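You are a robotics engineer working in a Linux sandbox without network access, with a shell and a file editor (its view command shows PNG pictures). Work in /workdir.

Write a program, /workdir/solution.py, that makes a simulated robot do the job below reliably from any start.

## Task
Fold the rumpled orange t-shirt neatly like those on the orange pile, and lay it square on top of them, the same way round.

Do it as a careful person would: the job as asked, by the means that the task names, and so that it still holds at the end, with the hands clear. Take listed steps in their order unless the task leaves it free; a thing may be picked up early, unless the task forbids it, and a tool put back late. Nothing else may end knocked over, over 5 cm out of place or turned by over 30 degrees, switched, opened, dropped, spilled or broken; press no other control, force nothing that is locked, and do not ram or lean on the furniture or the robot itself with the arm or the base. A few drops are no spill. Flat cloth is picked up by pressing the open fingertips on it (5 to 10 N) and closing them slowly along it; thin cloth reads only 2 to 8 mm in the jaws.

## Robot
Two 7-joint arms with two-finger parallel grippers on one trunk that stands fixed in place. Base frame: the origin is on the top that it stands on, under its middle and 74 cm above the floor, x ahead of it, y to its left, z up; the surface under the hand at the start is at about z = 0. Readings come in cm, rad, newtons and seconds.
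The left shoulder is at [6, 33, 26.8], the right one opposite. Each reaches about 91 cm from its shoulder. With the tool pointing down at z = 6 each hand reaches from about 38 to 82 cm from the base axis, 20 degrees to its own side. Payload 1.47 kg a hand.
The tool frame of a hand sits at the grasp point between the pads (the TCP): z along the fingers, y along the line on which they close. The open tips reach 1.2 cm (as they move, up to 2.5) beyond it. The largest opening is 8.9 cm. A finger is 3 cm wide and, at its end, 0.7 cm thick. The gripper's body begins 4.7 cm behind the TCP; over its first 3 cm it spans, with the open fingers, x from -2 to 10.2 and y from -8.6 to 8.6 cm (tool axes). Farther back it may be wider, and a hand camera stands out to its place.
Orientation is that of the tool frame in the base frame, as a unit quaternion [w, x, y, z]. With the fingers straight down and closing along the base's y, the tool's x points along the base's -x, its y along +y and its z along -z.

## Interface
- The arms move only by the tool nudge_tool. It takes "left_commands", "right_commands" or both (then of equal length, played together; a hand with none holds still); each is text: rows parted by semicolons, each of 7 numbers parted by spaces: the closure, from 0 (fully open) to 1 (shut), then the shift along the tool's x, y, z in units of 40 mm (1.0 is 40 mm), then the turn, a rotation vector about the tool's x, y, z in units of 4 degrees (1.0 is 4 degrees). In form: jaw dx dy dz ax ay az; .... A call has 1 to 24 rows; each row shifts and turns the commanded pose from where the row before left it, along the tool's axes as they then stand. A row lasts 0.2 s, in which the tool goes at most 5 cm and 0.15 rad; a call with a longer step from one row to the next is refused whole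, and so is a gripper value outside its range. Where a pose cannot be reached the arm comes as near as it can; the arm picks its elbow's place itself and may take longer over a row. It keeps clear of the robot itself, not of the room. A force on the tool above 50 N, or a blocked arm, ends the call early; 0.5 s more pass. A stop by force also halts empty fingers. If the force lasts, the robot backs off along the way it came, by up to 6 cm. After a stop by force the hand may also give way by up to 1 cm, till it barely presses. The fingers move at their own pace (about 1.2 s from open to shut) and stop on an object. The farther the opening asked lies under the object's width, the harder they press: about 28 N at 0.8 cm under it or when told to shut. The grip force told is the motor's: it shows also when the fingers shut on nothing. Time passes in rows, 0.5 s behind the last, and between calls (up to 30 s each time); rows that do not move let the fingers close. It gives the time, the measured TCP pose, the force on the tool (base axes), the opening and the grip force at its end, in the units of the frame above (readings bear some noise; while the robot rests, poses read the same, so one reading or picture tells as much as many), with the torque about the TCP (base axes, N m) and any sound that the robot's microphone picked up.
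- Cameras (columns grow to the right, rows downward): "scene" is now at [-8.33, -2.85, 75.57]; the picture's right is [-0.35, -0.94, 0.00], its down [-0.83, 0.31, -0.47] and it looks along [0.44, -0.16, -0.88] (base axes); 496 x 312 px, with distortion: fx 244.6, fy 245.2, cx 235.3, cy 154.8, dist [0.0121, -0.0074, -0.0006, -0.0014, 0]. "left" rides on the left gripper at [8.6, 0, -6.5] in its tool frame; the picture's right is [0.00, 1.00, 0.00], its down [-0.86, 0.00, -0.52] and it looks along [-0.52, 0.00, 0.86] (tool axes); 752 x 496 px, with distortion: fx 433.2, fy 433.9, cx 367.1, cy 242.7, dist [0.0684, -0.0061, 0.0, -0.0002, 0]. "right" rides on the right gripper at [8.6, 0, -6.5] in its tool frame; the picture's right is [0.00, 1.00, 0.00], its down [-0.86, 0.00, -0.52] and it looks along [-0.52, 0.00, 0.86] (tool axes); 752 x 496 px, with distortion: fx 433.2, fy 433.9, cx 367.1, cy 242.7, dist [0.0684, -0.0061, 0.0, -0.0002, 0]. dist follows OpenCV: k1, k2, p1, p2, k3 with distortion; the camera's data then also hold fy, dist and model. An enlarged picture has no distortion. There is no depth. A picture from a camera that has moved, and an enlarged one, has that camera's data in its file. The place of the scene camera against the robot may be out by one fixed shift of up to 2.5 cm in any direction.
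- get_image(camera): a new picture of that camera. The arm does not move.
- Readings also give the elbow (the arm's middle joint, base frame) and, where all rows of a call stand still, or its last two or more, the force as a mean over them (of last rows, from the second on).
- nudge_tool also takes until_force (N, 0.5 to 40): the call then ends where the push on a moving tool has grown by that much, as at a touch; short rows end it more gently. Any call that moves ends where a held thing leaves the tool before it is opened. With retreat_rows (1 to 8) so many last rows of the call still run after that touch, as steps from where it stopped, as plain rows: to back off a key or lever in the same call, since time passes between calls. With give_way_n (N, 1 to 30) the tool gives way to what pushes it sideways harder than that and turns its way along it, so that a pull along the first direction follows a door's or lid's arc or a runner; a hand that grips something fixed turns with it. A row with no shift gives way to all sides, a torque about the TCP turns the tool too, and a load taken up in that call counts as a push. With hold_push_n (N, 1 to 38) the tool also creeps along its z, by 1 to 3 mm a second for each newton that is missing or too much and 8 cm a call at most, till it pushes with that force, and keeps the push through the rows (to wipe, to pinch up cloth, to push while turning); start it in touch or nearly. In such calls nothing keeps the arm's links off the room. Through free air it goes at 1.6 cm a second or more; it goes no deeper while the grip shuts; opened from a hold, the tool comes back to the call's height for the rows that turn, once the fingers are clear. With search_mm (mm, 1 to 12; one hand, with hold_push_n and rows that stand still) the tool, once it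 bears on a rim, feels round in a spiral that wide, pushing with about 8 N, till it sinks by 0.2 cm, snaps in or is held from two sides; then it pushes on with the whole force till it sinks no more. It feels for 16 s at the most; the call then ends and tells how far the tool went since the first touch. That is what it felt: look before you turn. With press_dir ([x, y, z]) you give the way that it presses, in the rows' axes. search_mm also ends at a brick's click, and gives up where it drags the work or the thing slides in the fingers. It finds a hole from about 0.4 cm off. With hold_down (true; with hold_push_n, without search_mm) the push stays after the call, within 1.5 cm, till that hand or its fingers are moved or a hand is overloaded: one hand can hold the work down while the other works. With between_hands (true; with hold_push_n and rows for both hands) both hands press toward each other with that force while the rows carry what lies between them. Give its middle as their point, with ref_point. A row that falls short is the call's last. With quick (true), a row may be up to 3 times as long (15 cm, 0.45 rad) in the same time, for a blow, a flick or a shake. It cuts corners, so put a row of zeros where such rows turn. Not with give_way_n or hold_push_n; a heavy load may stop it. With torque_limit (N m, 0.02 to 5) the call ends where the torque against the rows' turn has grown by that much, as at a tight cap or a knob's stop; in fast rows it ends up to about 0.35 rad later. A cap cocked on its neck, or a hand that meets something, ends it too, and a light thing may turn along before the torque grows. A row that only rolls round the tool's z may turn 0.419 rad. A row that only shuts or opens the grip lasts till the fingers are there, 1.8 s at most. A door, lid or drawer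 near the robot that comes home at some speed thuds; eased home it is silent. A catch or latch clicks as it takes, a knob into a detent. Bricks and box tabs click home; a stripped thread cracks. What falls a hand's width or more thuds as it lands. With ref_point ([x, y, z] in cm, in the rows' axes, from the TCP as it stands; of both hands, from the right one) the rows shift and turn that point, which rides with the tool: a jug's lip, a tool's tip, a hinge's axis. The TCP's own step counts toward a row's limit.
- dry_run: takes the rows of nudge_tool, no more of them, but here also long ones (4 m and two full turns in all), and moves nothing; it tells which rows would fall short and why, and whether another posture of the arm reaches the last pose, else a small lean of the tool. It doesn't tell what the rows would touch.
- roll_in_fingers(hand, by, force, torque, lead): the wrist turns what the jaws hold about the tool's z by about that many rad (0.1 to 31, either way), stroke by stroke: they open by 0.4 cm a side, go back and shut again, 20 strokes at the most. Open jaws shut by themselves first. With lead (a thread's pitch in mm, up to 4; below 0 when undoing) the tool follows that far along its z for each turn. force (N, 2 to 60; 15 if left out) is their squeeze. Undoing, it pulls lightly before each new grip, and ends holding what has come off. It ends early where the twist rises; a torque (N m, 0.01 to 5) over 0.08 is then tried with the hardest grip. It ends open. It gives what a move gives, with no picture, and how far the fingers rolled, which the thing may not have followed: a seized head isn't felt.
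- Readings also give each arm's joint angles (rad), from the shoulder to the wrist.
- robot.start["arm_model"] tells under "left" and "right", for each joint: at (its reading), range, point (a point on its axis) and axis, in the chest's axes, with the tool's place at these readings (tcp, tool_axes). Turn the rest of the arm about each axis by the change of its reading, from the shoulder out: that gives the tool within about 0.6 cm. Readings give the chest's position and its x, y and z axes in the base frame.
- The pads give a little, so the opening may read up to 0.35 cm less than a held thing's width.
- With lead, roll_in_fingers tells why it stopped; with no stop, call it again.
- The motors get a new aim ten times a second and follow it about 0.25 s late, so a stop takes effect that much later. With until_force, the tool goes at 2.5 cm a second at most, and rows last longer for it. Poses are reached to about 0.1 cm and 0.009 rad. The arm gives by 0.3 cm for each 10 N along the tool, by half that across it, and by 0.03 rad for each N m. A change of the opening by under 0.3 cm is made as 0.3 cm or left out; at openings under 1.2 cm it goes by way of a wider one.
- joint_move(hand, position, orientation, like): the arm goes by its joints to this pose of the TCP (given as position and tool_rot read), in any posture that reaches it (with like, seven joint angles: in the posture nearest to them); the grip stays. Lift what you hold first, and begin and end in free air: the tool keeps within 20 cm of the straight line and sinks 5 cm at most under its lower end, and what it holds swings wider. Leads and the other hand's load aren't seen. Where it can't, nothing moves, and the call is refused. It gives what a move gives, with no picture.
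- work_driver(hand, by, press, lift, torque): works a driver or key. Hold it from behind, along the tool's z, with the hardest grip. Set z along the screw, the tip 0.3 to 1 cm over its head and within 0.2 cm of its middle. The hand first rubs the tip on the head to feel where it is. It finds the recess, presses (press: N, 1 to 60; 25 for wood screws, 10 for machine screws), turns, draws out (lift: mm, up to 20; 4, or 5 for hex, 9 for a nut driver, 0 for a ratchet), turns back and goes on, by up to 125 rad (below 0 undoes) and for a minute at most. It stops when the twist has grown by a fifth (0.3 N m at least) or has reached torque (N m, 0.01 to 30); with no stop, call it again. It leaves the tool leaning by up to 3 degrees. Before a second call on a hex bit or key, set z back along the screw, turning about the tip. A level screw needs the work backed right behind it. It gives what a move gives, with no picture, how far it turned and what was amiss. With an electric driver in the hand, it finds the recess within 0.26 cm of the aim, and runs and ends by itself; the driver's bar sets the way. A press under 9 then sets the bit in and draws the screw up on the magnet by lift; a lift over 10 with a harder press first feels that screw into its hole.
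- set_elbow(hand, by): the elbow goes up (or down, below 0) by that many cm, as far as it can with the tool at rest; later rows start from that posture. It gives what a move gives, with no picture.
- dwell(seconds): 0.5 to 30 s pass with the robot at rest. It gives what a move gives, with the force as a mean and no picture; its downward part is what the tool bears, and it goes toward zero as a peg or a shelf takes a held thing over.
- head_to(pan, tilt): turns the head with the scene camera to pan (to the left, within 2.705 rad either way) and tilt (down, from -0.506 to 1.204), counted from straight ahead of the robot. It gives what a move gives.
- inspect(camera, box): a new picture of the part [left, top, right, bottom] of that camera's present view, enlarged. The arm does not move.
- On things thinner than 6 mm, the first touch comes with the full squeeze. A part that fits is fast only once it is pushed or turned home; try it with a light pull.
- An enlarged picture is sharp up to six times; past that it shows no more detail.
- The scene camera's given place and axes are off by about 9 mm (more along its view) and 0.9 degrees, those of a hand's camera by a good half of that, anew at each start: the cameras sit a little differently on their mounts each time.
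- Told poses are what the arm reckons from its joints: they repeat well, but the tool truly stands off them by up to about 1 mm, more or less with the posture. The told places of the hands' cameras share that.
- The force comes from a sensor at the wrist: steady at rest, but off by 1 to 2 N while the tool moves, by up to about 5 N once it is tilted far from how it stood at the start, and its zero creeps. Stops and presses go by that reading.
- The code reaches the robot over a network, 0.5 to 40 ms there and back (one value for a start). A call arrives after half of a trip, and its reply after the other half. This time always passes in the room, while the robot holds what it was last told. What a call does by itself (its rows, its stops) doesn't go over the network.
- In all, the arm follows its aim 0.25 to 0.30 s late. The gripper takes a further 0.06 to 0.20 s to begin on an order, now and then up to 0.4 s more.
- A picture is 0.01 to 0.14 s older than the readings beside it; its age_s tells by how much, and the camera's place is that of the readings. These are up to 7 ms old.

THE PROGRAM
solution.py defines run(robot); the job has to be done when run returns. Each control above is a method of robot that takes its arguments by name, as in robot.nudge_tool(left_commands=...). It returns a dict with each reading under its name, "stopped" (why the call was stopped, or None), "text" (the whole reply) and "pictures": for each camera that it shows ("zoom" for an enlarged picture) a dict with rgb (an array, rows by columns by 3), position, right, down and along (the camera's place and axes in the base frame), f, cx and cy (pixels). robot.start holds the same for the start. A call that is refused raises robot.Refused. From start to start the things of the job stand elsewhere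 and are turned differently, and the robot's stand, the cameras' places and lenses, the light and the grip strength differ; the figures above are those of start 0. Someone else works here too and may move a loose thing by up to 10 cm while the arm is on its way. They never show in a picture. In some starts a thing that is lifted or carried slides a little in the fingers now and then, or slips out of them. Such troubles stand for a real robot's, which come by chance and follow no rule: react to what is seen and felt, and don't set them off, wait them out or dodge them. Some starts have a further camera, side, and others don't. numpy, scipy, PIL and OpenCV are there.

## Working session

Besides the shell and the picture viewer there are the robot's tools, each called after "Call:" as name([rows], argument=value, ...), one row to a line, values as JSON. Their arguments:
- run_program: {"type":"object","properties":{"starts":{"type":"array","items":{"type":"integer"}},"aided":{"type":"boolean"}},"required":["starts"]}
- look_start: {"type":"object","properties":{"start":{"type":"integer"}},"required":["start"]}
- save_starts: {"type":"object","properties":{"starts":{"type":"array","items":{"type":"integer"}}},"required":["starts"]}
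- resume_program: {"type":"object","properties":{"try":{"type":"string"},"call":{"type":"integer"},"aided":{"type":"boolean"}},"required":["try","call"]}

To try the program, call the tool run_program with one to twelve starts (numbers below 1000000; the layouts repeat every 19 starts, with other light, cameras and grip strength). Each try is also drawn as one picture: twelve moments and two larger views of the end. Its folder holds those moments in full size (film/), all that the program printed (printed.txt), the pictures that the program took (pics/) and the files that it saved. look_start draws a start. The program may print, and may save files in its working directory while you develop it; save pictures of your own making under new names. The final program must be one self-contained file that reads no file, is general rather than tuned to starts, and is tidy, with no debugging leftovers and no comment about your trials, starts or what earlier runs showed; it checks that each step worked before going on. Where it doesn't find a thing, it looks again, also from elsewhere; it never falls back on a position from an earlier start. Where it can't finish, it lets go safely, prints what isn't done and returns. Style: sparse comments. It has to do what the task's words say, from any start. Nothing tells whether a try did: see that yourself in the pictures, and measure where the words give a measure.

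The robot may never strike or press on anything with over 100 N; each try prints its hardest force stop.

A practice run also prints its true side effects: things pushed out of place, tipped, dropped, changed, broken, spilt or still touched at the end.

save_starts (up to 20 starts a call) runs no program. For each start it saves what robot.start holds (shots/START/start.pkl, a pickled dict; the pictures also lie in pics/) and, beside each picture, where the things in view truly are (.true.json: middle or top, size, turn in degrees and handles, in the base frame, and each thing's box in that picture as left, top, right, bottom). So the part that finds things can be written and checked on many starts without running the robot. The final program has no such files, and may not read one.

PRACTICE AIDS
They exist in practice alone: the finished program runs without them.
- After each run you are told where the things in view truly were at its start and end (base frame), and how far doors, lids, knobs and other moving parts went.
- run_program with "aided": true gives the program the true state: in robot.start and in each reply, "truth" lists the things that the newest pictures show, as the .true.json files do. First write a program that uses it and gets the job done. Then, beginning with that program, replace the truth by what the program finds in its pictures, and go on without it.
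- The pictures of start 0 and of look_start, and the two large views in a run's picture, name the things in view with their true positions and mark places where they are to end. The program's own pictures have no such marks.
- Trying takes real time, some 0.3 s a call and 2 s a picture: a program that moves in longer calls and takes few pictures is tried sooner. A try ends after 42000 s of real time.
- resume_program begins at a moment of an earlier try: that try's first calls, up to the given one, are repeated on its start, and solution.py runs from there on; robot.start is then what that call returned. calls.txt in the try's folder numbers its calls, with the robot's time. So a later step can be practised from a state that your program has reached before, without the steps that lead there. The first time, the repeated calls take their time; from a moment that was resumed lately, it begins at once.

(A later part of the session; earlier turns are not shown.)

```bash
cd /workdir; head -c 29000 src/c_skills.py
```

```text
TIME_LIMIT = 700
BITE = 2.2
SLEEVE_SPOT, HEM_SPOT = np.array([24.6, 31.7]), np.array([16.1, 1.7])
# With a side of the shirt in the hands: how far each is from the shirt's middle line, and how near to the robot it may come.
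SIDE_REACH, NEAREST = {"left": 23.3, "right": 14.2}, {"left": 11.5, "right": 19.0}
PARK = {"left": pose([38, 34], 42, 170, (12, 0)), "right": pose([38, -38], 36, 180, (8, 0))}
OVERHEAD = pose([41, -15], 53, 180, (23, 0))


def camera_over(xy, height, yaw):
    """The pose from which the hand's camera looks straight down on a place."""
    return pose(xy + 4.2 * way(yaw), height - 11.7, yaw, -24 * way(yaw))


def beside(place, turn):
    """A pose of the left hand, turned sideways, whose camera has the pile in full view."""
    above = np.maximum(place, [32, 22])
    return camera_over(above, 50, bearing("left", above) + turn)


def pull(height):
    """How much farther cloth is drawn along the table when its held edge is raised."""
    return height ** 2 / (height + 9)


def height_for(extra):
    return max((extra + np.sqrt(extra ** 2 + 36 * extra)) / 2, 1.2) if extra > 0 else 1.2


def spot(frame, uv, side):
    """A place on the shirt's side edge and the way out from it."""
    return frame(uv * [side, 1]), side * frame.side


def clearance(hold):
    """By how much the arms can take a pair of spots; below zero where they cross or fall short."""
    if hold["right"][1] is None:
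        return -1
    left, right = (np.linspace(BASE[h], hold[h][0], 30) for h in HANDS)
    ranges = [dist(hold[h][0], BASE[h]) for h in HANDS]
    return min(np.linalg.norm(left[:, None] - right, axis=2).min() - 17, 77 - max(ranges), min(ranges) - 16, min(left[-1, 0], right[-1, 0]) - 11)


def shared_out(a, b):
    hold = max({"left": a, "right": b}, {"left": b, "right": a}, key=clearance)
    return hold if clearance(hold) > 0 else None


def span(hold):
    """How far apart the hands may be once they have these spots."""
    return dist(hold["left"][0], hold["right"][0]) - 2 * sum(outward is not None for _, outward in hold.values())


def arc(start, end, high):
    """Poses that turn a held edge over like a page."""
    path = []
    for angle in np.linspace(0, np.pi, 9)[1:]:
        p = start + (end - start) * (1 - np.cos(angle)) / 2
        path.append(change(p, z=p[2] + max(high - start[2] / 2, 0) * np.sin(angle)))
    return path


class Job:
    def __init__(self, robot):
        self.arms = Arms(robot)
        self.mount = {h: np.zeros(6) for h in HANDS}
        self.edge = self.pile = self.size = self.top = self.mark = None
        self.tries = 0

    # Looking

    def travel(self, goals):
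        """Moves free hands, rising first where they are low."""
        arms = self.arms
        arms.go({h: [change(arms[h], z=max(arms[h][2], 16)), g, g] for h, g in goals.items()}, 11)

    def park(self, **goals):
        self.travel(goals)
        for h in goals:
            self.arms.centre_elbow(h)

    def view(self, hand, z=0.5, behind_pile=True):
        arms = self.arms
        pic = remounted(arms.picture(hand), self.mount[hand])
        screens = arms.fingers(hand)
        if arms.holds(OTHER[hand]) and not arms.holds(hand):
            screens += arms.fingers(OTHER[hand]) + [arms.body(OTHER[hand])]
        if behind_pile:
            screens.append(block(self.pile, self.size / 2 + 1.3, self.top + 0.3))
        return View(pic, z, screens)

    def shirt(self, view):
        table = (np.abs(GRID[..., 1]) < 55) & (GRID[..., 0] > 0) & (GRID[..., 0] < self.edge + 1)
        blobs = [b & table for b in view.blobs() if area(b & table) > 60]
        return Shape(max(blobs, key=area), view.seen & (GRID[..., 0] < self.edge - 0.3)) if blobs else None

    def look(self, z=0.5):
        """A view from above and the shirt in it. The left hand may keep its hold."""
        if self.arms.state["t"] > TIME_LIMIT:
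            raise GiveUp("the time is up")
        for hand, place in (("right", OVERHEAD), ("right", change(OVERHEAD, xy=[32, -34])), ("left", change(OVERHEAD, xy=[38, 16]))):
            goals = {**PARK, hand: place}
            if self.arms.holds("left"):
                del goals["left"]
            self.park(**goals)
            view = self.view(hand, z)
            shape = self.shirt(view)
            if shape:
                return view, shape
            self.put_down(*HANDS)
        raise GiveUp("the shirt is nowhere in view")

    def folded_in(self, view):
        """The most rectangular patch with a print, and the middle of that print."""
        found = [b for b in view.blobs() if area(b) > 200 and area(view.print_on(b)) > 15 and rectangle(b)[2] > 0.78]
        if not found:
            return None, None
        blob = max(found, key=lambda b: rectangle(b)[2])
        return blob, GRID[view.print_on(blob)].mean(0)

    def survey(self):
        """Lines the hands' cameras up, and finds the table's far edge and the pile."""
        arms, shots = self.arms, []

        def shoot(**goals):
            self.travel(goals)
            arms.go({h: arms[h] for h in goals})
            shots.extend((h, arms.picture(h)) for h in goals)

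        def level_view(index, z):
            hand, pic = shots[index]
            return View(remounted(pic, self.mount[hand]), z)

        for shift in (0, -14, 14):
            self.park(left=pose([42, 25 + shift], 48, 180, (24, 0)), right=pose([44, -20 + shift], 50, 180, (30, 0)))
            mark = self.folded_in(self.view("left", 5, False))[1]
            if mark is not None:
                break
        else:
            raise Setback("the pile is not in view")
        shoot(**arms.at)
        shoot(left=beside(mark, 255), right=pose([38, -24], 46, 265, (5, 0)))
        shoot(left=beside(mark, 95), right=pose([38, -36], 46, 95, (5, 0)))
        shoot(left=pose([40, 10], 46, 95, (5, 0)))
        shoot(left=camera_over(mark + [16, 3], 50, 175), right=OVERHEAD)
        self.mount = mounting_errors(shots)
        self.top = level_of([level_view(i, 0).pic for i in (2, 7)], mark)
        if not self.top:
            raise Setback("the pictures of the pile disagree")
        edges = [e for e in (level_view(i, 0).table_edge() for i in (0, 1, 7, 8)) if e]
        if not edges:
            raise Setback("the table's edge is not in view")
        self.edge = float(np.median(edges))
        self.measure_pile(level_view(i, self.top - 0.6) for i in (4, 2))

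    def measure_pile(self, views):
        for view in views:
            blob, mark = self.folded_in(view)
            if blob is not None:
                frame, self.size, _ = rectangle(blob)
                self.pile, self.mark = collar_first(view, blob, frame, self.size), mark
                return
        raise Setback("the pile is not in view")

    def pile_views(self, z):
        for turn in (95, 255):
            self.travel({"left": beside(self.pile.origin, turn), "right": change(OVERHEAD, xy=[42, -28])})
            yield self.view("left", z, False)

    def room(self):
        """The y at which the pile begins."""
        return block(self.pile, self.size / 2 + 0.7, 0)[:, 1].min()

    # Gripping

    def grip(self, hand, edge, outward, wish, lean=(0, 0), bite=BITE, gap=4.4, slope=0):
        """Open and shut pose for pinching an edge, at a yaw near `wish`; the jaws turn to stay level where the hand has to lean."""
        lean = in_reach(hand, pose(edge - outward * bite / 2, 0, 0, lean - outward * slope))[4:6]

        def closing(yaw):
            return way(yaw + 90) * np.copysign(1, way(yaw + 90) @ outward)

        def cost(yaw):
            tilt = closing(yaw) @ lean
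            return abs(wrap(heading(closing(yaw)) - heading(outward))) + 0.3 * max(abs(yaw - wish) - 45, 0) + 6 * max(-slope - 4 - tilt, tilt - 3, 0)

        yaw = min(bearing(hand, edge) + np.arange(42, 319, 2), key=cost)
        half = gap / 2 * (closing(yaw) @ outward)
        middle = edge + outward * (half - bite)
        middle[0] = min(middle[0], self.edge - 1.2 - gap / 2 * abs(closing(yaw)[0]))
        wide = pose(middle, 0, yaw, lean, gap)
        return wide, change(wide, xy=middle - closing(yaw) * half, gap=0)

    def pinch(self, grips, thick=0.0, clear=6.0):
        """Presses the open fingertips on the cloth and closes them along it."""
        arms = self.arms
        wide = {h: g[0] for h, g in grips.items()}
        stopped = arms.go({h: [change(arms[h], z=max(arms[h][2], clear + 4)), change(p, z=clear + 6), change(p, z=clear), resting(p, thick + 2.5), resting(p, thick + 2.5)]
                           for h, p in wide.items()}, 9)
        if stopped:
            raise Setback(stopped)
        rest = {h: arms.force(h)[2] for h in grips}
        height = {h: thick + 0.05 for h in grips}
        arms.go({h: [resting(p, height[h] + up) for up in (1.0, 0.3, 0, 0)] for h, p in wide.items()})
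        for _ in range(6):
            push = {h: arms.force(h)[2] - rest[h] for h in grips}
            light = [h for h in grips if push[h] < 2.5 and height[h] > -0.05]
            for h in grips:
                height[h] = max(height[h] + np.clip((push[h] - 7) / 25, -0.28, 0.6), -0.1)
            if not light:
                break
            arms.go({h: [resting(p, height[h])] * 2 for h, p in wide.items()})
        arms.go({h: [resting(a + (b - a) * part, height[h]) for part in (0, 0.35, 0.7, 1, 1)] for h, (a, b) in grips.items()})
        if not all(arms.holds(h) for h in grips):
            raise Missed("a pinch took no cloth")

    def carry(self, goals, step=6.5):
        """Moves hands that hold the shirt."""
        holding = [h for h in HANDS if self.arms.holds(h)]
        stopped = self.arms.go(goals, step)
        if stopped or not all(self.arms.holds(h) for h in holding):
            raise Setback(stopped or "the shirt slipped from a hand")

    def sweep(self, *stations, step=6.5):
        self.carry({h: [station[h] for station in stations] for h in HANDS}, step)

    def release(self, away, lower=False):
        """Opens each hand and draws it off the cloth in the given direction."""
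        paths = {}
        for h, direction in away.items():
            here = change(self.arms[h], z=min(self.arms[h][2], 1.5)) if lower else self.arms[h]
            p = change(here, gap=3.6)
            paths[h] = [here] * lower + [p] + [change(p, xy=p[:2] + out * direction, z=p[2] + up) for out, up in ((1.5, 0.6), (2.5, 3), (2.5, 8))]
        self.arms.go(paths)

    def put_down(self, *hands):
        """Sets down what these hands hold."""
        away = {h: 0.4 * way(90 * SIGN[h]) for h in hands if self.arms.holds(h)}
        if away:
            self.release(away, lower=True)

    # Spreading

    def take(self, hold, wishes, chord):
        """Takes a pair of spots; returns by how much the hands must turn to stand along `chord`."""
        turn = wrap(chord - heading(hold["left"][0] - hold["right"][0]))
        fresh = {h: s for h, s in hold.items() if s[1] is not None}
        self.put_down(*fresh)
        self.pinch({h: self.grip(h, *s, wishes[h] - turn) for h, s in fresh.items()})
        return turn

    def take_tip(self, tips):
        """Takes the shirt by one of these corners; returns the hand that holds it."""
        options = [(h, *t) for t in tips for h in HANDS[::-1] if 19 < dist(t[0], BASE[h]) < 64 and t[0][0] > 12 and SIGN[h] * t[0][1] > -25]
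        if not options:
            raise GiveUp("no part of the shirt can be reached")
        hand, end, outward = options[self.tries % len(options)]
        self.put_down("left")
        self.travel({OTHER[hand]: PARK[OTHER[hand]]})
        self.pinch({hand: self.grip(hand, end, outward, bearing(hand, end) + 170, bite=3.2, gap=5.4)}, thick=0.7, clear=10)
        return hand

    def take_lowest(self, holder):
        """Lets the shirt hang from one hand, lays it out, and takes what hung lowest with the other.

        Returns how far apart the hands may be, and by how much they must turn to stand side by side."""
        arms, free, room = self.arms, OTHER[holder], self.room()
        if holder == "left":
            start, end = np.array([(min(self.edge - 9, 46), -28), (24, min(room - 6, 14))])
        else:
            start, end = np.array([(min(self.edge - 9, 50), min(room - 9, 6)), (25, min(room - 52, -39))])
        back, yaw = unit(start - end), np.clip(arms[holder][3] - bearing(holder, arms[holder]), 130, 230)
        high = pose(start, 54, bearing(holder, start) + yaw, (10, 0), 0)
        low = pose(end, 17, heading(back) % 180 + 90, (0, 0), 0)
        lifted = change(arms[holder], z=max(arms[holder][2], 50 if arms[holder][1] > room - 2 else 25))
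        aside, watch = PARK[free], pose(start + [1, 0] - 7 * back, 38, 180, (18, 0))
        self.carry({holder: [lifted, high, high, high], free: [change(arms[free], z=max(arms[free][2], 20), gap=SPAN), aside]}, 7.5)
        arms.centre_elbow(free)
        self.carry({holder: [(high + low) / 2, low, low], free: [aside, (aside + watch) / 2, watch]}, 6)
        shape = self.shirt(self.view(free))
        tip, outward = shape.tip(back) if shape else (end, back)
        if dist(tip, end) < 20:
            raise Missed("the shirt did not unfold")
        turn = wrap(90 - heading(back * SIGN[free]))
        self.pinch({free: self.grip(free, tip, outward, 180 - turn)}, thick=0.1)
        return min(dist(tip, end) + 4, 46), turn

    def lay_out(self, length, turn, depth=32):
        """Hangs the shirt between the hands and draws `depth` of it over the far edge onto the table."""
        arms, edge, middle = self.arms, self.edge, min(self.room() - 26.5, -12.5)
        yaws = {"left": np.clip(arms["left"][3] + turn, 90, 215), "right": np.clip(arms["right"][3] + turn, 155, 270)}

        def line(x, z, lean):
            return {h: pose([x, middle + SIGN[h] * length / 2], z, yaws[h], (lean, 0), 0) for h in HANDS}

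        near = np.clip(edge - 2 - depth, 23, 28.5)
        self.sweep({h: change(arms[h], z=max(arms[h][2], 14)) for h in HANDS}, line(edge - 12, 44, 15), line(edge + 1, 46, 20), line(edge + 1, 46, 20))
        self.sweep(line(edge + 3, 5, 22), line(edge - 8, 4, 15), line(near, max(height_for(near + depth + 2 - edge), 2.5), 0))

    def lay_by_side(self, hold, width):
        """Lays the shirt by a sleeve and a hem corner. Returns its middle line's x if it is face down and still in the hands."""
        arms, edge = self.arms, self.edge
        ahead = SIDE_REACH["left"] - SIDE_REACH["right"]
        turn = self.take(hold, {"left": 90, "right": 130}, 90)
        yaws = {"left": 90, "right": 90 if arms["right"][3] + turn < 180 else 270}
        y = np.clip(self.room() - 1.5 - NECK[1], -40, -28) + HEM_SPOT[1]

        def hands(left, right):
            return {h: pose([x, y + width * (h == "left")], z, yaws[h], (lean, 0), 0) for h, (x, z, lean) in zip(HANDS, (left, right))}

        def drawn_to(middle):
            xs = {h: max(middle - SIDE_REACH[h], NEAREST[h]) for h in HANDS}
            return hands(*[(xs[h], height_for(xs[h] - middle + SIDE_REACH[h]), -18 * (h == "left")) for h in HANDS])

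        hang = hands((edge + 1, 43 + ahead, 20), (edge + 1, 43, 20))
        self.sweep({h: change(arms[h], z=max(arms[h][2], 14)) for h in HANDS}, hands((edge - 14, 40 + ahead, 15), (edge - 10, 40, 15)), hang, hang)
        x = max(edge - 27, 23)
        middle = x + SIDE_REACH["left"] - pull(12)
        self.sweep(hands((edge + 3, 5 + ahead, 20), (edge + 3, 5, 20)), hands((edge - 3 - ahead, 5, 15), (edge - 5, 3, 15)),
                   hands((x, 12, 20), (middle - SIDE_REACH["right"] + pull(4), 4, 5)))
        if self.view("left", 1.0).shows_print([middle, y - HEM_SPOT[1] + CHEST[1]]):
            self.sweep(drawn_to(min(edge - SLEEVE[0] - 3, 35)))
            self.put_down(*HANDS)
            return None
        middle = np.clip(edge - 26, 29, 35)
        self.sweep(drawn_to(middle))
        return middle

    def kept(self):
        return [(self.arms["left"][:2], None)] if self.arms.holds("left") else []

    def side_hold(self, view, shape, hem, sleeves, turned):
        """A sleeve for the left hand and the hem corner below it for the right, and how far apart they are along the shirt.

        One side turns the shirt face down, the other face up. With no sleeve flat, the second smooths the first one's sleeve."""
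        options, whole = [], shape.whole()
        for side in (1, -1):
            frame = sleeves.get(side, whole)
            corner = frame and shape.hem_corner(whole or frame, side)
            if corner:
                face_down = view.shows_print(frame(CHEST)) == (side > 0)
                sleeve = spot(frame, SLEEVE_SPOT, side) if side in sleeves else shape.tip(unit(side * frame.side + 0.5 * frame.up))
                rank = 2 * (turned or side in sleeves) if face_down else 1
                options.append((rank, {"left": sleeve, "right": spot(corner, HEM_SPOT, side)}, SLEEVE_SPOT[1] - HEM_SPOT[1]))
        frame = hem or whole
        for held in self.kept() if frame else []:
            u, v = frame.local(held[0]) + [0, pull(self.arms["left"][2])]
            corner = shape.hem_corner(frame, int(np.sign(u))) or hem
            self.note("kept", u, v)
            if corner and abs(abs(u) - 22.3) < 4.5 and 25 < v < 37:
                options.append((3, {"left": held, "right": spot(corner, HEM_SPOT, np.sign(u))}, np.clip(v + 1, 28, SLEEVE_SPOT[1]) - HEM_SPOT[1]))
        self.note("options", bool(whole), [(o[0], round(clearance(o[1]))) for o in options])
        options = [o for o in options if clearance(o[1]) > 0]
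        return max(options, key=lambda o: o[0])[1:] if options else None

    def sleeve_hold(self, shape, sleeves):
        spots = [spot(frame, SLEEVE_SPOT, side) for side, frame in sleeves.items()]
        for side, frame in sleeves.items():
            for tip in self.kept() + shape.tips():
                u, v = frame.local(tip[0])
                if side * u < -16 and abs(v - SLEEVE[1]) < 10:
                    spots.append(tip)
        return next(filter(None, (shared_out(spots[0], other) for other in spots[1:])), None)

    def neighbour_hold(self, shape):
        """The farthest corner, and another about a hem's length from it."""
        apex, *tips = sorted(shape.tips() + self.kept(), key=lambda t: -t[0][0]) or [None]
        tips = sorted((t for t in tips if 26 < dist(t[0], apex[0]) < 39), key=lambda t: abs(dist(t[0], apex[0]) - 2 * HEM[0]))
        return next(filter(None, (shared_out(apex, t) for t in tips)), None)

    def spread(self):
        """Lays the shirt out by ever better corners, till it lies face down with its near side in the hands."""
        arms, wishes = self.arms, {"left": 160, "right": 200}
        holders = [h for h in HANDS if arms.holds(h)]
        if len(holders) == 2:
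            self.release({holders.pop(): np.zeros(2)})
        if holders:
            self.lay_out(*self.take_lowest(holders[0]))
        last = "tip" if holders else None
        while True:
            self.put_down("right")
            view, shape = self.look()
            hem, sleeves = shape.hem(), shape.sleeves()
            side, pair = self.side_hold(view, shape, hem, sleeves, last == "side"), self.sleeve_hold(shape, sleeves)
            corners = hem and shared_out(spot(hem, HEM_SPOT, 1), spot(hem, HEM_SPOT, -1))
            guess = last == "tip" and not sleeves and self.neighbour_hold(shape)
            last = "side" if side else "sleeves" if pair and last != "sleeves" else "hem" if corners and last != "hem" else "guess" if guess else "tip"
            self.note("seen", "hem" if hem else "", list(sleeves), "->", last)
            if last == "side":
                middle = self.lay_by_side(*side)
                if middle:
                    return middle
            elif last == "sleeves":
                self.lay_out(np.clip(span(pair), 43, 45.3), self.take(pair, wishes, 90))
            elif last == "tip":
                tips = [spot(frame, SLEEVE_SPOT, s) for s, frame in sleeves.items()] + shape.tips()
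                if arms.holds("left"):
                    tips.sort(key=lambda t: -t[0][0])
                self.lay_out(*self.take_lowest(self.take_tip(tips)))
            else:
                hold = guess if last == "guess" else corners
                self.lay_out(span(hold), self.take(hold, wishes, 90), 37)
                self.put_down(*HANDS)

    # Folding

    def fold_near_side(self):
        arms, middle = self.arms, self.spread()
        crease = self.size[0] / 2 + 0.3
        paths = {}
        for h in HANDS:
            flap = SIDE_REACH[h] - crease
            paths[h] = arc(arms[h], change(arms[h], xy=[middle - crease + flap, arms[h][1]], z=1.3, lean=(-25, 0)), 0.7 * flap)
        self.carry(paths, 4.6)
        self.release({h: way(0) for h in HANDS})

    def fold_far_side(self):
        arms, half = self.arms, self.size[0] / 2
        view, shape = self.look()
        frame, miss = shape.find(FAR_HALF, HEM, angles=range(60, 121, 5), unknown=0.5)
        u, v = frame.local(shape.points).T
        near = [np.percentile(u[np.abs(v - at) < 4], 0.7) if (np.abs(v - at) < 4).any() else 0 for at in (6, 33)]
        self.note("near fold", frame.origin, frame.angle, miss, near, u.min(), v.min(), v.max())
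        if miss > 0.6 or np.abs(np.add(near, half)).max() > 3.5:
            raise Setback("the first side is not folded square")
        width = 2 * half + np.clip(-0.6 * (near[1] + half), -0.8, 0.8)
        crease = [frame([side + width + 0.3, at]) for side, at in zip(near, (6, 33))]
        outward = -across(unit(crease[1] - crease[0]))
        sleeve, corner = shape.sleeves().get(1, frame), shape.hem_corner(frame, 1) or frame
        self.pinch({"left": self.grip("left", *spot(sleeve, SLEEVE_SPOT, 1), 90), "right": self.grip("right", *spot(corner, HEM_SPOT, 1), 90)})
        shift = 35.5 - crease[0][0] + width / 2
        shift *= shift > 2
        paths = {}
        for h in HANDS:
            flap = (arms[h][:2] - crease[0]) @ outward
            start = change(arms[h], xy=arms[h][:2] + shift * outward, z=1.0)
            paths[h] = [start] * 2 + arc(start, change(start, xy=start[:2] - 2 * flap * outward, z=1.7, lean=25 * outward), 0.7 * flap)
        self.carry(paths, 4.6)
        self.release({h: -outward for h in HANDS})

    def folded(self, z):
        """The frame at the right-hand end of the folded shirt, its size, and how well it fills that."""
        frame, size, fill = rectangle(self.look(z)[1].cloth)
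        if abs(frame.up[1]) < 0.7:
            frame, size = Frame(frame.origin, frame.angle + 90), size[::-1]
        frame = Frame(frame.origin, frame.angle + 180 * (frame.up[1] < 0))
        self.note("folded", frame.origin, frame.angle, size, fill)
        return Frame(frame([0, -size[1] / 2]), frame.angle), size, fill

    def fold_hem(self):
        arms = self.arms
        frame, (width, length), fill = self.folded(0.9)
        if abs(width - self.size[0]) > 6 or abs(length - NECK[1]) > 5 or fill < 0.7:
            raise Setback("the sides are not folded square")
        apart = {h: -SIGN[h] * 12 * frame.side for h in HANDS}
        self.pinch({h: self.grip(h, frame([SIGN[h] * (width / 2 - 1.9), 0.3]), -frame.up, 180, apart[h]) for h in HANDS}, thick=0.25)
        crease = length - self.size[1] - 0.9
        paths = {}
        for h in HANDS:
            u, v = frame.local(arms[h][:2])
            end = change(arms[h], xy=frame([u, 2 * crease - v]), z=2.6, yaw=frame.angle + 90, lean=apart[h] - 25 * frame.up)
            paths[h] = arc(arms[h], end, 0.7 * (crease - v))
        self.carry(paths, 4.6)
        self.release({h: frame.up for h in HANDS})

    def stack(self):
        """Takes the folded shirt by its fold, and lays it on the pile with the other face up."""
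        self.measure_pile(self.pile_views(self.top - 0.6))
        frame, (width, length), fill = self.folded(1.2)
        if np.abs(np.subtract((width, length), self.size)).max() > 7 or fill < 0.7:
            raise Setback("the shirt is not folded square")
        pile, bite = self.pile, 2.8
        spots = {"left": 1.9 - width / 2, "right": width / 2 - 1.9}
        self.pinch({h: self.grip(h, frame([u, 0]), -frame.up, 180, -1.6 * u * frame.side, bite, 5.5, 20) for h, u in spots.items()}, thick=0.1)
        turn = wrap(pile.angle + 180 - frame.angle)

        def held(place, z, lean):
            """Both hands across a frame whose v runs toward the pile's far end."""
            return {h: pose(place([u, 0]), z, place.angle + 90, -1.6 * u * place.side - lean * place.up, 0) for h, u in spots.items()}

        def over(v, z, lean):
            return held(Frame(pile([0, -v]), frame.angle + turn), self.top + z, lean)

        half = self.size[1] / 2
        start = over(-half - 0.5, length + 1, 15)
        midway = Frame((frame([0, 14]) + pile([0, half])) / 2 + [5, 0], frame.angle + turn / 2)
        self.sweep(held(Frame(frame([0, 9]), frame.angle), 14, -5), held(Frame(frame([0, 15]), frame.angle), length + 6, 0),
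                   held(midway, self.top + length + 2, 5), start, start, start)
        end = length / 2 - bite
        self.sweep(over(-half, length - 4, 15), over(-2, 11, 20), over(end - 3, 4, 28), over(end, 1.5, 30), step=4)
        self.release({h: -pile.up for h in HANDS})

    def let_go(self):
        """Opens both hands where they are and clears them away."""
        self.release({h: np.zeros(2) for h in HANDS}, lower=all(self.arms[h][2] < 19 for h in HANDS))
        self.park(**PARK)

    def note(self, *a): pass


def run(robot):
    job = Job(robot)
    steps = [job.survey, job.fold_near_side, job.fold_far_side, job.fold_hem, job.stack]
    step = 0
    try:
        while step < len(steps):
            try:
                steps[step]()
                step, job.tries = step + 1, 0
            except Setback as setback:
                job.note("SETBACK", setback)
                job.tries += 1
                if step == 0 and job.tries > 2:
                    raise GiveUp(setback)
                if isinstance(setback, Missed):
                    job.let_go()
                if not isinstance(setback, Missed) or job.tries > 2:
                    step = min(step, 1)
    except GiveUp as reason:
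        print("Not done:", reason)
        job.let_go()
    job.park(**PARK)
```

```bash
cd /workdir; cat src/dev.py; cat sim/go.py; ls runs runs/* | head -80
```

```text
# ---- development only
import pickle, time, traceback
np.set_printoptions(precision=1, suppress=True, linewidth=250)
T0 = time.time(); LIMIT = 8000; _log = open("log.txt", "w"); _run = run
class TimeUp(Exception): pass
def log(*a): print(*[round(float(x), 2) if isinstance(x, (float, np.floating)) else np.array(x) if isinstance(x, list) else x for x in a], file=_log, flush=True)

class Spy:
    def __init__(s, robot):
        s.r = robot; s.start = robot.start; s.Refused = robot.Refused; s.last = dict(robot.start); s.n = 0; s.stage = ""; s.job = None; s.shirt = None; s.cam = None
        pics = s.start["pictures"]
        if "scene" in pics and "side" not in pics:
            s.cam = ("scene", None); s.call("head_to", pan=-0.1, tilt=1.1)
        for c in ("scene", "side"):
            if c in pics and pics[c]["position"][0] > 300 and pics[c]["position"][1] < 250 and not s.cam:
                uv = project(pics[c], np.array([[x, y, z] for x in (10, 62) for y in (-48, 45) for z in (-12, 58)], float))
                s.cam = (c, [int(v) for v in (*uv.min(0), *uv.max(0))])
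    def call(s, name, **k):
        if time.time() - T0 > LIMIT and s.stage != "end": raise TimeUp()
        try: out = getattr(s.r, name)(**k)
        except s.Refused as e: log("   REFUSED", name, str(e)[:300]); raise
        s.n += 1; s.last.update(out)
        s.shirt = next((t for t in out.get("truth") or [] if t["name"] == "orange t-shirt"), s.shirt)
        if name in ("nudge_tool", "joint_move", "set_elbow"):
            o = s.last; rows = max([v.count(";") + 1 for v in k.values() if isinstance(v, str)], default=0)
            log(f"   #{s.n} {name[:5]}{rows} t={o['t']:.1f} r={time.time() - T0:.0f}", *[f"{h[0]}{np.array(o[h + '_position'])} F{np.array(o[h + '_wrist_force'])} w{o[h + '_gripper_width']} q{np.array(o[h + '_joint angles'])}" for h in HANDS],
                (o["stopped"] or "")[:110], *[l[:200] for l in o["text"].split("\n") if "short" in l or "sound" in l or "thud" in l])
            if name == "nudge_tool" and s.stage not in ("survey", "") and min(o[h + "_gripper_width"] for h in HANDS) < 4: s.shot()
        if name == "get_image" and k["camera"] in HANDS:
            j = s.job; o = s.last
            pickle.dump({"pic": out["pictures"][k["camera"]], "truth": out.get("truth"), "state": {a: v for a, v in o.items() if a not in ("pictures", "truth")}, "hand": k["camera"],
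                         "job": j and {a: v if a != "pile" or v is None else (v.origin, v.angle) for a, v in vars(j).items() if a != "arms"}}, open(f"v{s.n:03d}_{s.stage}.pkl", "wb"))
        return out
    def shot(s):
        if not s.cam: return
        n = s.n
        out = s.call("inspect", camera=s.cam[0], box=s.cam[1]) if s.cam[1] else s.call("get_image", camera=s.cam[0])
        cv2.imwrite(f"s{n:03d}_{s.stage}.jpg", out["pictures"]["zoom" if s.cam[1] else s.cam[0]]["rgb"][:, :, ::-1])
    def __getattr__(s, name): return lambda **k: s.call(name, **k)

def run(robot):
    spy = Spy(robot)
    Job.note = lambda self, *a: log("NOTE", *a)
    def hook(name):
        f = getattr(Job, name)
        def g(self, *a, **k):
            spy.job = self; before, spy.stage = spy.stage, name; r = "FAIL"
            try: r = f(self, *a, **k); return r
            finally:
                t = spy.shirt
                log(f"{name} ->", r if isinstance(r, (str, bool, float, np.bool_)) else "", f"t={spy.last['t']:.0f}", *([f"hem {t['own_corners'][:2]} sleeves {t['own_corners'][2:]} neck {t['neck']} open {t['lies_open']} top {t['top_z']}"] if t and "own_corners" in t else []))
                spy.stage = before
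        setattr(Job, name, g)
    for name in STAGES: hook(name)
    try: _run(spy)
    except TimeUp: log("TIME UP")
    except Exception: log(traceback.format_exc()); print(traceback.format_exc()[-600:])
    spy.stage = "end"
    try:
        j = spy.job
        if not any(j.arms.holds(h) for h in HANDS):
            j.travel({"left": beside(j.pile.origin, 95), "right": change(OVERHEAD, xy=[42, -26])}); j.arms.picture("right"); j.arms.picture("left")
            log("TRUTH", spy.last.get("truth"))
    except Exception: log(traceback.format_exc())
STAGES = "survey take_tip take take_lowest lay_out lay_by_side fold_near_side fold_far_side fold_hem stack let_go".split()
"""usage: go.py start [key=value ...]; runs the sources on the mock, with a film in tmp/f<start>.png"""
import sys,time,types,mock,pk,numpy as np,cv2,pickle
np.set_printoptions(precision=1,suppress=True,linewidth=220)
def load():
    S=types.ModuleType('S'); src=''.join(open(f'/workdir/src/{n}.py').read() for n in ('a_motion','b_vision','c_skills')); open('/workdir/tmp/all.py','w').write(src)
    exec(compile(src,'/workdir/tmp/all.py','exec'),S.__dict__); return S
TOP=((34,0,125),(34,0,0),(1,0,0),760)
import os; TAG=os.environ.get('TAG','a')
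NAMES=['H','H','S','S','N']
def held(m,h):
    G=m.grip[h]
    if not G: return '-'
    uv=mock.C.UV[G['i']]; c=uv.mean(0)
    return '(%.0f,%.0f%s%s w%.2f)'%(*c,' spread' if np.ptp(uv,axis=0).max()>8 else '',{2:' F',1:' B',3:''}[int(2*(mock.C.SIDE[G['i']]>=0).any()+(mock.C.SIDE[G['i']]<=0).any())],G['w'])
def hook(S,m,quiet=False,after=('take_tip','take_lowest','lay_out','lay_by_side','fold_near_side','fold_far_side','fold_hem','stack')):
    fmt=lambda a:[np.round(x,2) if isinstance(x,(float,np.floating,list)) else x for x in a]
    S.Job.note=lambda self,*a: print('  t=%.0f'%m.t,*fmt(a))
    def wrap(n,snap):
        f=getattr(S.Job,n)
        def g(self,*a,**k):
            try: r=f(self,*a,**k); return r
            except Exception: r='FAIL'; raise
            finally:
                if not quiet: print('t=%.0f'%m.t,n,*fmt([r] if isinstance(r,(bool,float,str,np.bool_)) else []),held(m,'left'),held(m,'right'),'x%d'%mock.C.crossings(),flush=True)
                if snap: m.snap(TOP,n); film(m,f'/workdir/tmp/f{m.id}.png')
        setattr(S.Job,n,g)
    for n in after: wrap(n,True)
    wrap('take',False)
    look=S.Job.look
    def lk(self,*a):
        view,shape=look(self,*a)
        pickle.dump(dict(cloth=shape.cloth,known=shape.known,light=view.light.astype(np.float16),orange=view.orange,seen=view.seen,kept=self.kept(),z=self.arms['left'][2],edge=self.edge),open(f'/workdir/tmp/shapes/m{m.id}_{TAG}_{m.t:03.0f}.pkl','wb'))
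        return view,shape
    S.Job.look=lk
def film(m,out,cols=6,k=0.5): pk.grid([cv2.resize(i,None,fx=k,fy=k,interpolation=cv2.INTER_AREA) for i in m.film],cols,out)
if __name__=='__main__':
    s=int(sys.argv[1]); kw={k:eval(v) for k,v in (a.split('=') for a in sys.argv[2:])}
    S=load(); S.mounting_errors=lambda shots:{h:np.zeros(6) for h in S.HANDS}; m=mock.Mock(s,err=0,**kw); hook(S,m); t=time.time()
    try: S.run(m)
    finally:
        m.snap(TOP,'end'); film(m,f'/workdir/tmp/f{s}.png'); print('RESULT',s,m.score(),'t=%.0f awake=%.0f real=%.0f'%(m.t,m.awake,time.time()-t))
runs:
003_start0
004_start0
004_start2
005_start1
005_start11
005_start12
005_start14
005_start18
005_start3
005_start6
005_start7
006_start14
007_start10
007_start15
007_start4
007_start5
007_start6
007_start8
008_start10
008_start15
008_start4
008_start5
008_start6
008_start8
009_start0
009_start11
009_start13
009_start2
009_start7
009_start9
010_start0
010_start14
010_start16
010_start18
010_start4
010_start8
011_start0
011_start13
011_start14
011_start2
011_start7
011_start9

runs/003_start0:
a.pkl
b.pkl
c.pkl
calls.txt
d.pkl
e.pkl
film.png
printed.txt
solution.py

runs/004_start0:
a.pkl
b.pkl
c.pkl
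calls.txt
d.pkl
e.pkl
film.png
printed.txt
solution.py

runs/004_start2:
a.pkl
b.pkl
c.pkl
calls.txt
d.pkl
e.pkl
film.png
printed.txt
solution.py

runs/005_start1:
a.pkl
b.pkl
```

```bash
cd /workdir; cat ov.py cr.py lib.py lg.py lq.py tmp/w2.py; ls sim; nproc
```

```text
"""ov.py run_prefix cols scale start[:from[:to]] ... : ortho views of all non-survey pictures"""
import sys,glob,pickle,cv2,numpy as np,pk,lib
r,cols,k=sys.argv[1],int(sys.argv[2]),float(sys.argv[3]); ims=[]
for a in sys.argv[4:]:
    p=a.split(':'); lo=int(p[1]) if len(p)>1 else 23; hi=int(p[2]) if len(p)>2 else 9999
    for f in sorted(glob.glob(f'/workdir/runs/{r}_start{p[0]}/v*.pkl')):
        n=int(f.split('/v')[-1][:3])
        if 'survey' in f or not lo<=n<=hi or 'take_lowest' in f or ('lay_by_side' in f and len(p)<4): continue
        d=pickle.load(open(f,'rb')); j=d['job']; pic=lib.remounted(d['pic'],j['mount'][d['hand']])
        onpile=d['hand']=='left' and ('stack' in f or 'end' in f or 'check' in f)
        if 'end' in f and not onpile or ('stack' in f and onpile and len(p)<4): continue
        if onpile:
            o=j['pile'][0]; x0,x1,y0,y1=o[0]-20,o[0]+20,o[1]-24.4,o[1]+24.4; kk=k*54/40; z=7.5
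        else: x0,x1,y0,y1=10,64,-48,18; kk=k; z=0.6
        im=pk.ortho(pic,x0,x1,y0,y1,kk,z); px=lambda p:(int((y1-p[1])*kk),int((x1-p[0])*kk))
        for x in range(-20,80,10):
            for y in range(-70,60,10): cv2.drawMarker(im,px((x,y)),(255,255,255),cv2.MARKER_CROSS,4,1)
        t=next((t for t in d.get('truth') or [] if t['name']=='orange t-shirt'),None)
        if t:
            for q,c in zip(t['own_corners']+[t['neck']],[(255,0,0),(255,0,0),(0,255,0),(0,255,0),(255,255,0)]): cv2.circle(im,px(q),3,c,1)
        if onpile:
            F=lib.Frame(*j['pile']); cv2.polylines(im,[np.array([px(F(j['size']/2*s)) for s in [(1,1),(1,-1),(-1,-1),(-1,1)]])],True,(255,0,255),1)
        cv2.putText(im,f.split('start')[-1][:-4],(4,14),0,0.5,(0,255,255),1); ims.append(im)
pk.grid(ims,cols)
"""cr.py run cols scale x0 y0 x1 y1 n...: crops of scene shots"""
import sys,glob,cv2,pk
r,cols,k=sys.argv[1],int(sys.argv[2]),float(sys.argv[3]); b=list(map(int,sys.argv[4:8])); ims=[]
for n in sys.argv[8:]:
    rr=r
    if ':' in n: s,n=n.split(':'); rr=r.split('start')[0]+'start'+s
    f=glob.glob(f'/workdir/runs/{rr}/s{int(n):03d}_*.jpg')[0]; im=cv2.imread(f); q=im.shape[1]/496
    im=im[int(b[1]*q):int(b[3]*q),int(b[0]*q):int(b[2]*q)]; im=cv2.resize(im,None,fx=k/q,fy=k/q,interpolation=cv2.INTER_CUBIC)
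    cv2.putText(im,f.split('start')[-1][:-4],(4,16),0,0.55,(0,255,255),2); ims.append(im)
pk.grid(ims,cols)
import pickle,glob,sys,numpy as np,cv2
np.set_printoptions(precision=2,suppress=True,linewidth=220)
src=''.join(open(f'/workdir/src/{n}.py').read() for n in ('a_motion','b_vision','c_skills'))
exec(compile(src,'sol','exec'))
class FakeArms(Arms):
    def __init__(s,state): s.state=state
def loadv(f,z=0.5,pile=True,mount=False):
    d=pickle.load(open(f,'rb')); a=FakeArms(d['state']); scr=a.fingers(d.get('hand','right')); j=d.get('job')
    if pile and j and j.get('pile') is not None: scr.append(block(Frame(*j['pile']),j['size']/2+1.3,j['top']+0.3))
    pic=remounted(d['pic'],j['mount'][d['hand']]) if mount else d['pic']
    return d,View(pic,z,scr)
import sys,re
# lg.py run start from to
r,a,b=sys.argv[1],int(sys.argv[2]),int(sys.argv[3]); on=a<=1
for l in open(f'/workdir/runs/{r}/log.txt'):
    m=re.match(r'   #(\d+) ',l)
    if m:
        on=a<=int(m.group(1))<=b
        l=re.sub(r' q\[[^\]]*\]','',l) if len(sys.argv)<5 else l
        l=re.sub(r'\[\s+','[',re.sub(r'\s+',' ',l)).replace('the force on the tool changed by as much as was asked','FORCE').replace('stopped in row','stop').replace('nudge','n')
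        l=re.sub(r'; the com.*','',l); l=re.sub(r'(\d)\. ',r'\1 ',l); l=re.sub(r'(\d)\.\]',r'\1]',l); l=re.sub(r' r=\d+','',l)
        if on: print(l[:230])
    elif on: print(l[:60].split(' hem')[0].rstrip())
import sys,re
# compact joint log
for r in sys.argv[1:]:
    print('==',r)
    for l in open(f'/workdir/runs/{r}/log.txt'):
        if l.startswith('   #'):
            l=re.sub(r' F\[[^\]]*\]','',l); l=re.sub(r' w[\d.]+','',l); l=re.sub(r' r=\d+','',l)
            l=re.sub(r'\[\s+','[',re.sub(r'\s+',' ',l)); l=re.sub(r'(\d)\.([ \]])',r'\1\2',l); l=l.replace('nudge','n').replace('0.','.') if 0 else l.replace('nudge','n')
            print(l[:260])
        elif '->' in l or 'REFUSED' in l: print(l.split(' hem')[0].rstrip()[:200])
import sys; sys.path.insert(0,'/workdir'); sys.path.insert(0,'/workdir/tmp')
from lib import *
import pk
from w1 import draw
def real(f):
    d,v=loadv(f,mount=True); E=d['job']['edge']; a=FakeArms(d['state']); o=OTHER[d['hand']]
    if a.width(o)<2:
        v=View(v.pic,0.5,a.fingers(d['hand'])+a.fingers(o)+[a.body(o),block(Frame(*d['job']['pile']),d['job']['size']/2+1.3,d['job']['top']+0.3)])
    table=(np.abs(GRID[...,1])<55)&(GRID[...,0]>0)&(GRID[...,0]<E+1)
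    b=[b&table for b in v.blobs() if area(b&table)>60]
    return d,v,Shape(max(b,key=area),v.seen&(GRID[...,0]<E-0.3))
if __name__=='__main__':
    LONG=np.vstack([SLEEVE_PART,NECK])
    for f in sorted(glob.glob('/workdir/runs/011_*/v*_fold_[nf]*_side.pkl')):
        d,v,sh=real(f); t=next(t for t in d['truth'] if t['name']=='orange t-shirt'); C=np.array(t['own_corners'])[:,:2]
        out=[]
        for s in (1,-1):
            a=sh.find(SLEEVE_PART,SLEEVE,s); b=sh.find(LONG,SLEEVE,s)
            if min(a[1],b[1])<0.5: out.append('s%d short %.2f long %.2f tiperr %.1f H@%s'%(s,a[1],b[1],min(dist(b[0](SLEEVE*[s,1]),c) for c in C[2:]),min((b[0].local(c)*[s,1] for c in C[:2]),key=lambda q:dist(q,HEM)).round()))
        if out: print(f.split('start')[-1][:-9].ljust(22),' | '.join(out))
cloth.py
draw.py
go.py
godev.py
heaps
jit.py
k1.py
kmock.py
mock.py
t1.py
t2.py
x1.py
x2.py
x3.py
2
```

```bash
cd /workdir; python3 ov.py 011 6 4.2 13 9 14; grep -h -e NOTE -e '->' runs/011_start13/log.txt | cut -c1-220; python3 -c "
import cv2; print(cv2.imread('tmp/m.png').shape)"
```

```text
survey ->  t=20 hem [[29.0, 1.5, 0.1], [33.0, -3.9, 0.1]] sleeves [[35.5, -7.2, 0.5], [23.5, 7.7, 0.1]] neck [32.0, -10.4, 0.1] open 0.24 top 7.3
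NOTE options False []
NOTE seen  [1] -> tip
take_tip -> right t=33 hem [[29.0, 1.5, 0.1], [33.0, -3.9, 0.1]] sleeves [[35.5, -7.2, 0.6], [23.0, 8.0, 0.0]] neck [32.0, -10.4, 0.2] open 0.24 top 7.1
take_lowest ->  t=47 hem [[41.6, -22.8, 3.4], [46.1, -13.9, 0.8]] sleeves [[42.6, -10.4, 0.1], [26.5, -37.3, 17.1]] neck [26.9, -24.9, 0.2] open 0.32 top 18.6
lay_out ->  t=54 hem [[57.0, -27.2, 0.9], [54.6, 4.6, 0.7]] sleeves [[30.0, 9.0, 1.5], [28.3, -30.6, 3.2]] neck [41.0, -13.7, 0.2] open 0.67 top 4.4
NOTE kept 19.92 26.78
NOTE options False [[3 0]]
NOTE seen hem [] -> hem
take -> -5.13 t=70 hem [[57.3, -25.2, 0.4], [54.1, 2.9, 0.6]] sleeves [[30.3, 9.7, 0.1], [28.7, -30.3, 2.7]] neck [41.2, -13.7, 0.2] open 0.67 top 3.3
lay_out ->  t=77 hem [[24.6, -26.9, 2.4], [23.9, 1.7, 2.7]] sleeves [[39.7, 5.9, 0.2], [40.0, -32.2, 0.2]] neck [38.9, -12.3, 0.2] open 0.52 top 4.6
NOTE options False []
NOTE seen hem [] -> tip
take_tip -> right t=93 hem [[24.1, -27.7, 2.9], [24.3, 1.3, 1.9]] sleeves [[39.7, 5.9, 0.2], [39.7, -30.9, 0.4]] neck [38.9, -12.2, 0.2] open 0.53 top 3.5
take_lowest ->  t=107 hem [[24.6, -19.7, 0.2], [40.7, -9.4, 0.2]] sleeves [[44.4, -11.2, 0.2], [24.7, -38.8, 17.1]] neck [32.0, -25.9, 1.7] open 0.36 top 19.8
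lay_out ->  t=115 hem [[54.3, -32.6, 0.7], [56.9, -0.7, 0.9]] sleeves [[26.9, 7.3, 2.7], [27.8, -32.7, 2.5]] neck [38.3, -14.0, 1.3] open 0.65 top 5.3
NOTE kept 20.96 30.44
NOTE options False [[3 4]]
NOTE seen hem [] -> side
take -> -75.37 t=126 hem [[54.1, -32.4, 0.8], [56.4, -1.8, 0.4]] sleeves [[26.9, 7.4, 2.7], [28.3, -33.0, 1.7]] neck [38.6, -13.7, 1.1] open 0.65 top 4.7
lay_by_side ->  t=139 hem [[50.1, -26.6, 1.1], [19.7, -28.4, 0.7]] sleeves [[10.6, 1.2, 1.9], [56.5, -0.4, 1.0]] neck [32.9, -6.7, 0.2] open 0.71 top 3.2
NOTE options False []
NOTE seen hem [] -> tip
take_tip -> right t=153 hem [[50.1, -26.6, 1.1], [19.7, -28.4, 0.7]] sleeves [[10.6, 1.2, 1.9], [54.4, -1.3, 1.0]] neck [33.0, -6.7, 0.2] open 0.7 top 3.2
take_lowest ->  t=166 hem [[42.1, -27.4, 1.4], [42.9, -6.8, 0.3]] sleeves [[50.9, -9.8, 0.5], [23.3, -37.7, 17.2]] neck [30.9, -22.4, 0.9] open 0.36 top 18.4
lay_out ->  t=174 hem [[56.0, -28.2, 1.1], [55.0, 3.9, 0.4]] sleeves [[31.2, 9.6, 2.7], [26.6, -35.6, 2.7]] neck [37.6, -13.6, 0.7] open 0.66 top 4.0
NOTE kept 21.86 27.57
NOTE options False [[3 3]]
NOTE seen hem [] -> side
take -> -78.22 t=185 hem [[55.3, -28.1, 1.1], [55.7, 2.4, 0.9]] sleeves [[31.2, 9.7, 2.7], [26.2, -35.1, 0.6]] neck [37.5, -12.8, 0.6] open 0.69 top 3.6
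lay_by_side ->  t=197 hem [[49.6, -28.2, 0.4], [19.1, -29.2, 1.0]] sleeves [[10.0, -3.6, 1.1], [57.1, 3.8, 0.5]] neck [35.4, -7.7, 0.2] open 0.74 top 2.3
NOTE options False []
NOTE seen hem [] -> tip
take_tip -> right t=210 hem [[49.6, -28.2, 0.4], [19.1, -29.2, 1.0]] sleeves [[10.0, -3.6, 1.1], [54.4, 3.3, 0.8]] neck [35.4, -7.7, 0.2] open 0.73 top 2.2
take_lowest ->  t=221 hem [[39.2, -27.4, 0.2], [42.6, -5.1, 0.2]] sleeves [[38.0, -1.8, 0.7], [25.3, -39.3, 17.4]] neck [37.8, -25.1, 2.0] open 0.33 top 18.4
lay_out ->  t=229 hem [[57.4, -31.3, 1.3], [59.9, 0.4, 0.8]] sleeves [[27.5, 9.5, 2.7], [28.6, -35.8, 2.9]] neck [35.2, -13.0, 0.6] open 0.76 top 3.8
NOTE kept 22.89 32.79
NOTE options False [[3 7]]
NOTE seen hem [] -> side
take -> -73.35 t=241 hem [[57.5, -31.0, 1.3], [59.9, -1.1, 0.8]] sleeves [[27.5, 9.5, 2.7], [28.9, -36.8, 0.4]] neck [35.4, -12.7, 0.6] open 0.76 top 3.3
lay_by_side -> 35.0 t=249 hem [[50.0, -29.3, 0.9], [21.0, -29.1, 1.7]] sleeves [[11.9, 3.2, 1.5], [59.2, 4.6, 0.6]] neck [34.0, 12.6, 0.2] open 0.97 top 2.3
fold_near_side ->  t=254 hem [[50.0, -29.3, 0.9], [31.3, -29.1, 0.7]] sleeves [[39.7, 3.2, 1.4], [59.2, 4.6, 0.6]] neck [34.1, 12.7, 0.2] open 0.77 top 2.2
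NOTE near fold [23.5 19.1] 70.0 0.5 [0 0] 4.26 -45.04 0.57
fold_far_side -> FAIL t=256 hem [[50.0, -29.3, 0.9], [31.3, -29.1, 0.7]] sleeves [[39.7, 3.2, 1.4], [59.2, 4.6, 0.6]] neck [34.1, 12.7, 0.2] open 0.77 top 2.2
NOTE SETBACK the first side is not folded square
NOTE options False [[ 1 15]]
NOTE seen hem [1] -> side
take -> 17.27 t=264 hem [[48.4, -29.1, 1.2], [31.6, -29.1, 0.8]] sleeves [[39.8, 3.0, 1.4], [57.1, 4.8, 0.6]] neck [34.4, 12.6, 0.2] open 0.74 top 2.2
lay_by_side ->  t=274 hem [[18.9, -29.4, 0.5], [49.6, -28.6, 0.2]] sleeves [[57.0, 4.4, 0.1], [8.9, 3.0, 1.1]] neck [33.1, 8.9, 0.2] open 0.94 top 1.8
NOTE options True [[ 2 15]
NOTE seen hem [ 1 -1] -> side
take -> 15.23 t=289 hem [[19.4, -30.0, 0.5], [48.2, -28.5, 0.3]] sleeves [[56.8, 4.3, 0.0], [9.1, 2.6, 1.1]] neck [33.2, 8.9, 0.2] open 0.93 top 1.9
lay_by_side -> 35.0 t=297 hem [[49.9, -31.6, 0.6], [20.8, -29.2, 1.4]] sleeves [[12.1, 2.7, 0.8], [60.8, 1.8, 0.4]] neck [36.2, 11.1, 0.2] open 0.97 top 2.6
fold_near_side ->  t=303 hem [[50.3, -31.9, 0.5], [31.3, -29.1, 0.8]] sleeves [[40.8, 2.9, 0.5], [61.4, 1.6, 0.4]] neck [38.1, 11.3, 0.2] open 0.77 top 2.5
NOTE near fold [ 34.8 -30. ] 85.57 0.45 [-9.4 -9.9] -10.31 -0.48 43.29
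fold_far_side ->  t=321 hem [[39.0, -31.0, 1.3], [31.3, -29.1, 0.8]] sleeves [[40.7, 2.9, 0.6], [36.2, 2.8, 1.7]] neck [38.3, 11.3, 0.2] open 0.53 top 2.8
NOTE folded [35.9 -9. ] 86.82 [19.4 43.3] 0.93
fold_hem ->  t=340 hem [[42.0, 9.1, 0.8], [33.2, 8.7, 1.5]] sleeves [[40.7, 2.7, 0.5], [36.2, 2.6, 1.6]] neck [38.2, 11.2, 0.2] open 0.29 top 4.4
NOTE folded [36.3  1. ] 86.05 [20.  22.9] 0.88
stack ->  t=362 hem [[21.9, 18.4, 5.7], [29.2, 34.6, 7.2]] sleeves [[26.0, 25.8, 8.5], [27.1, 26.5, 7.9]] neck [20.6, 28.9, 5.1] open 0.32 top 9.8
(1816, 1668, 3)
```

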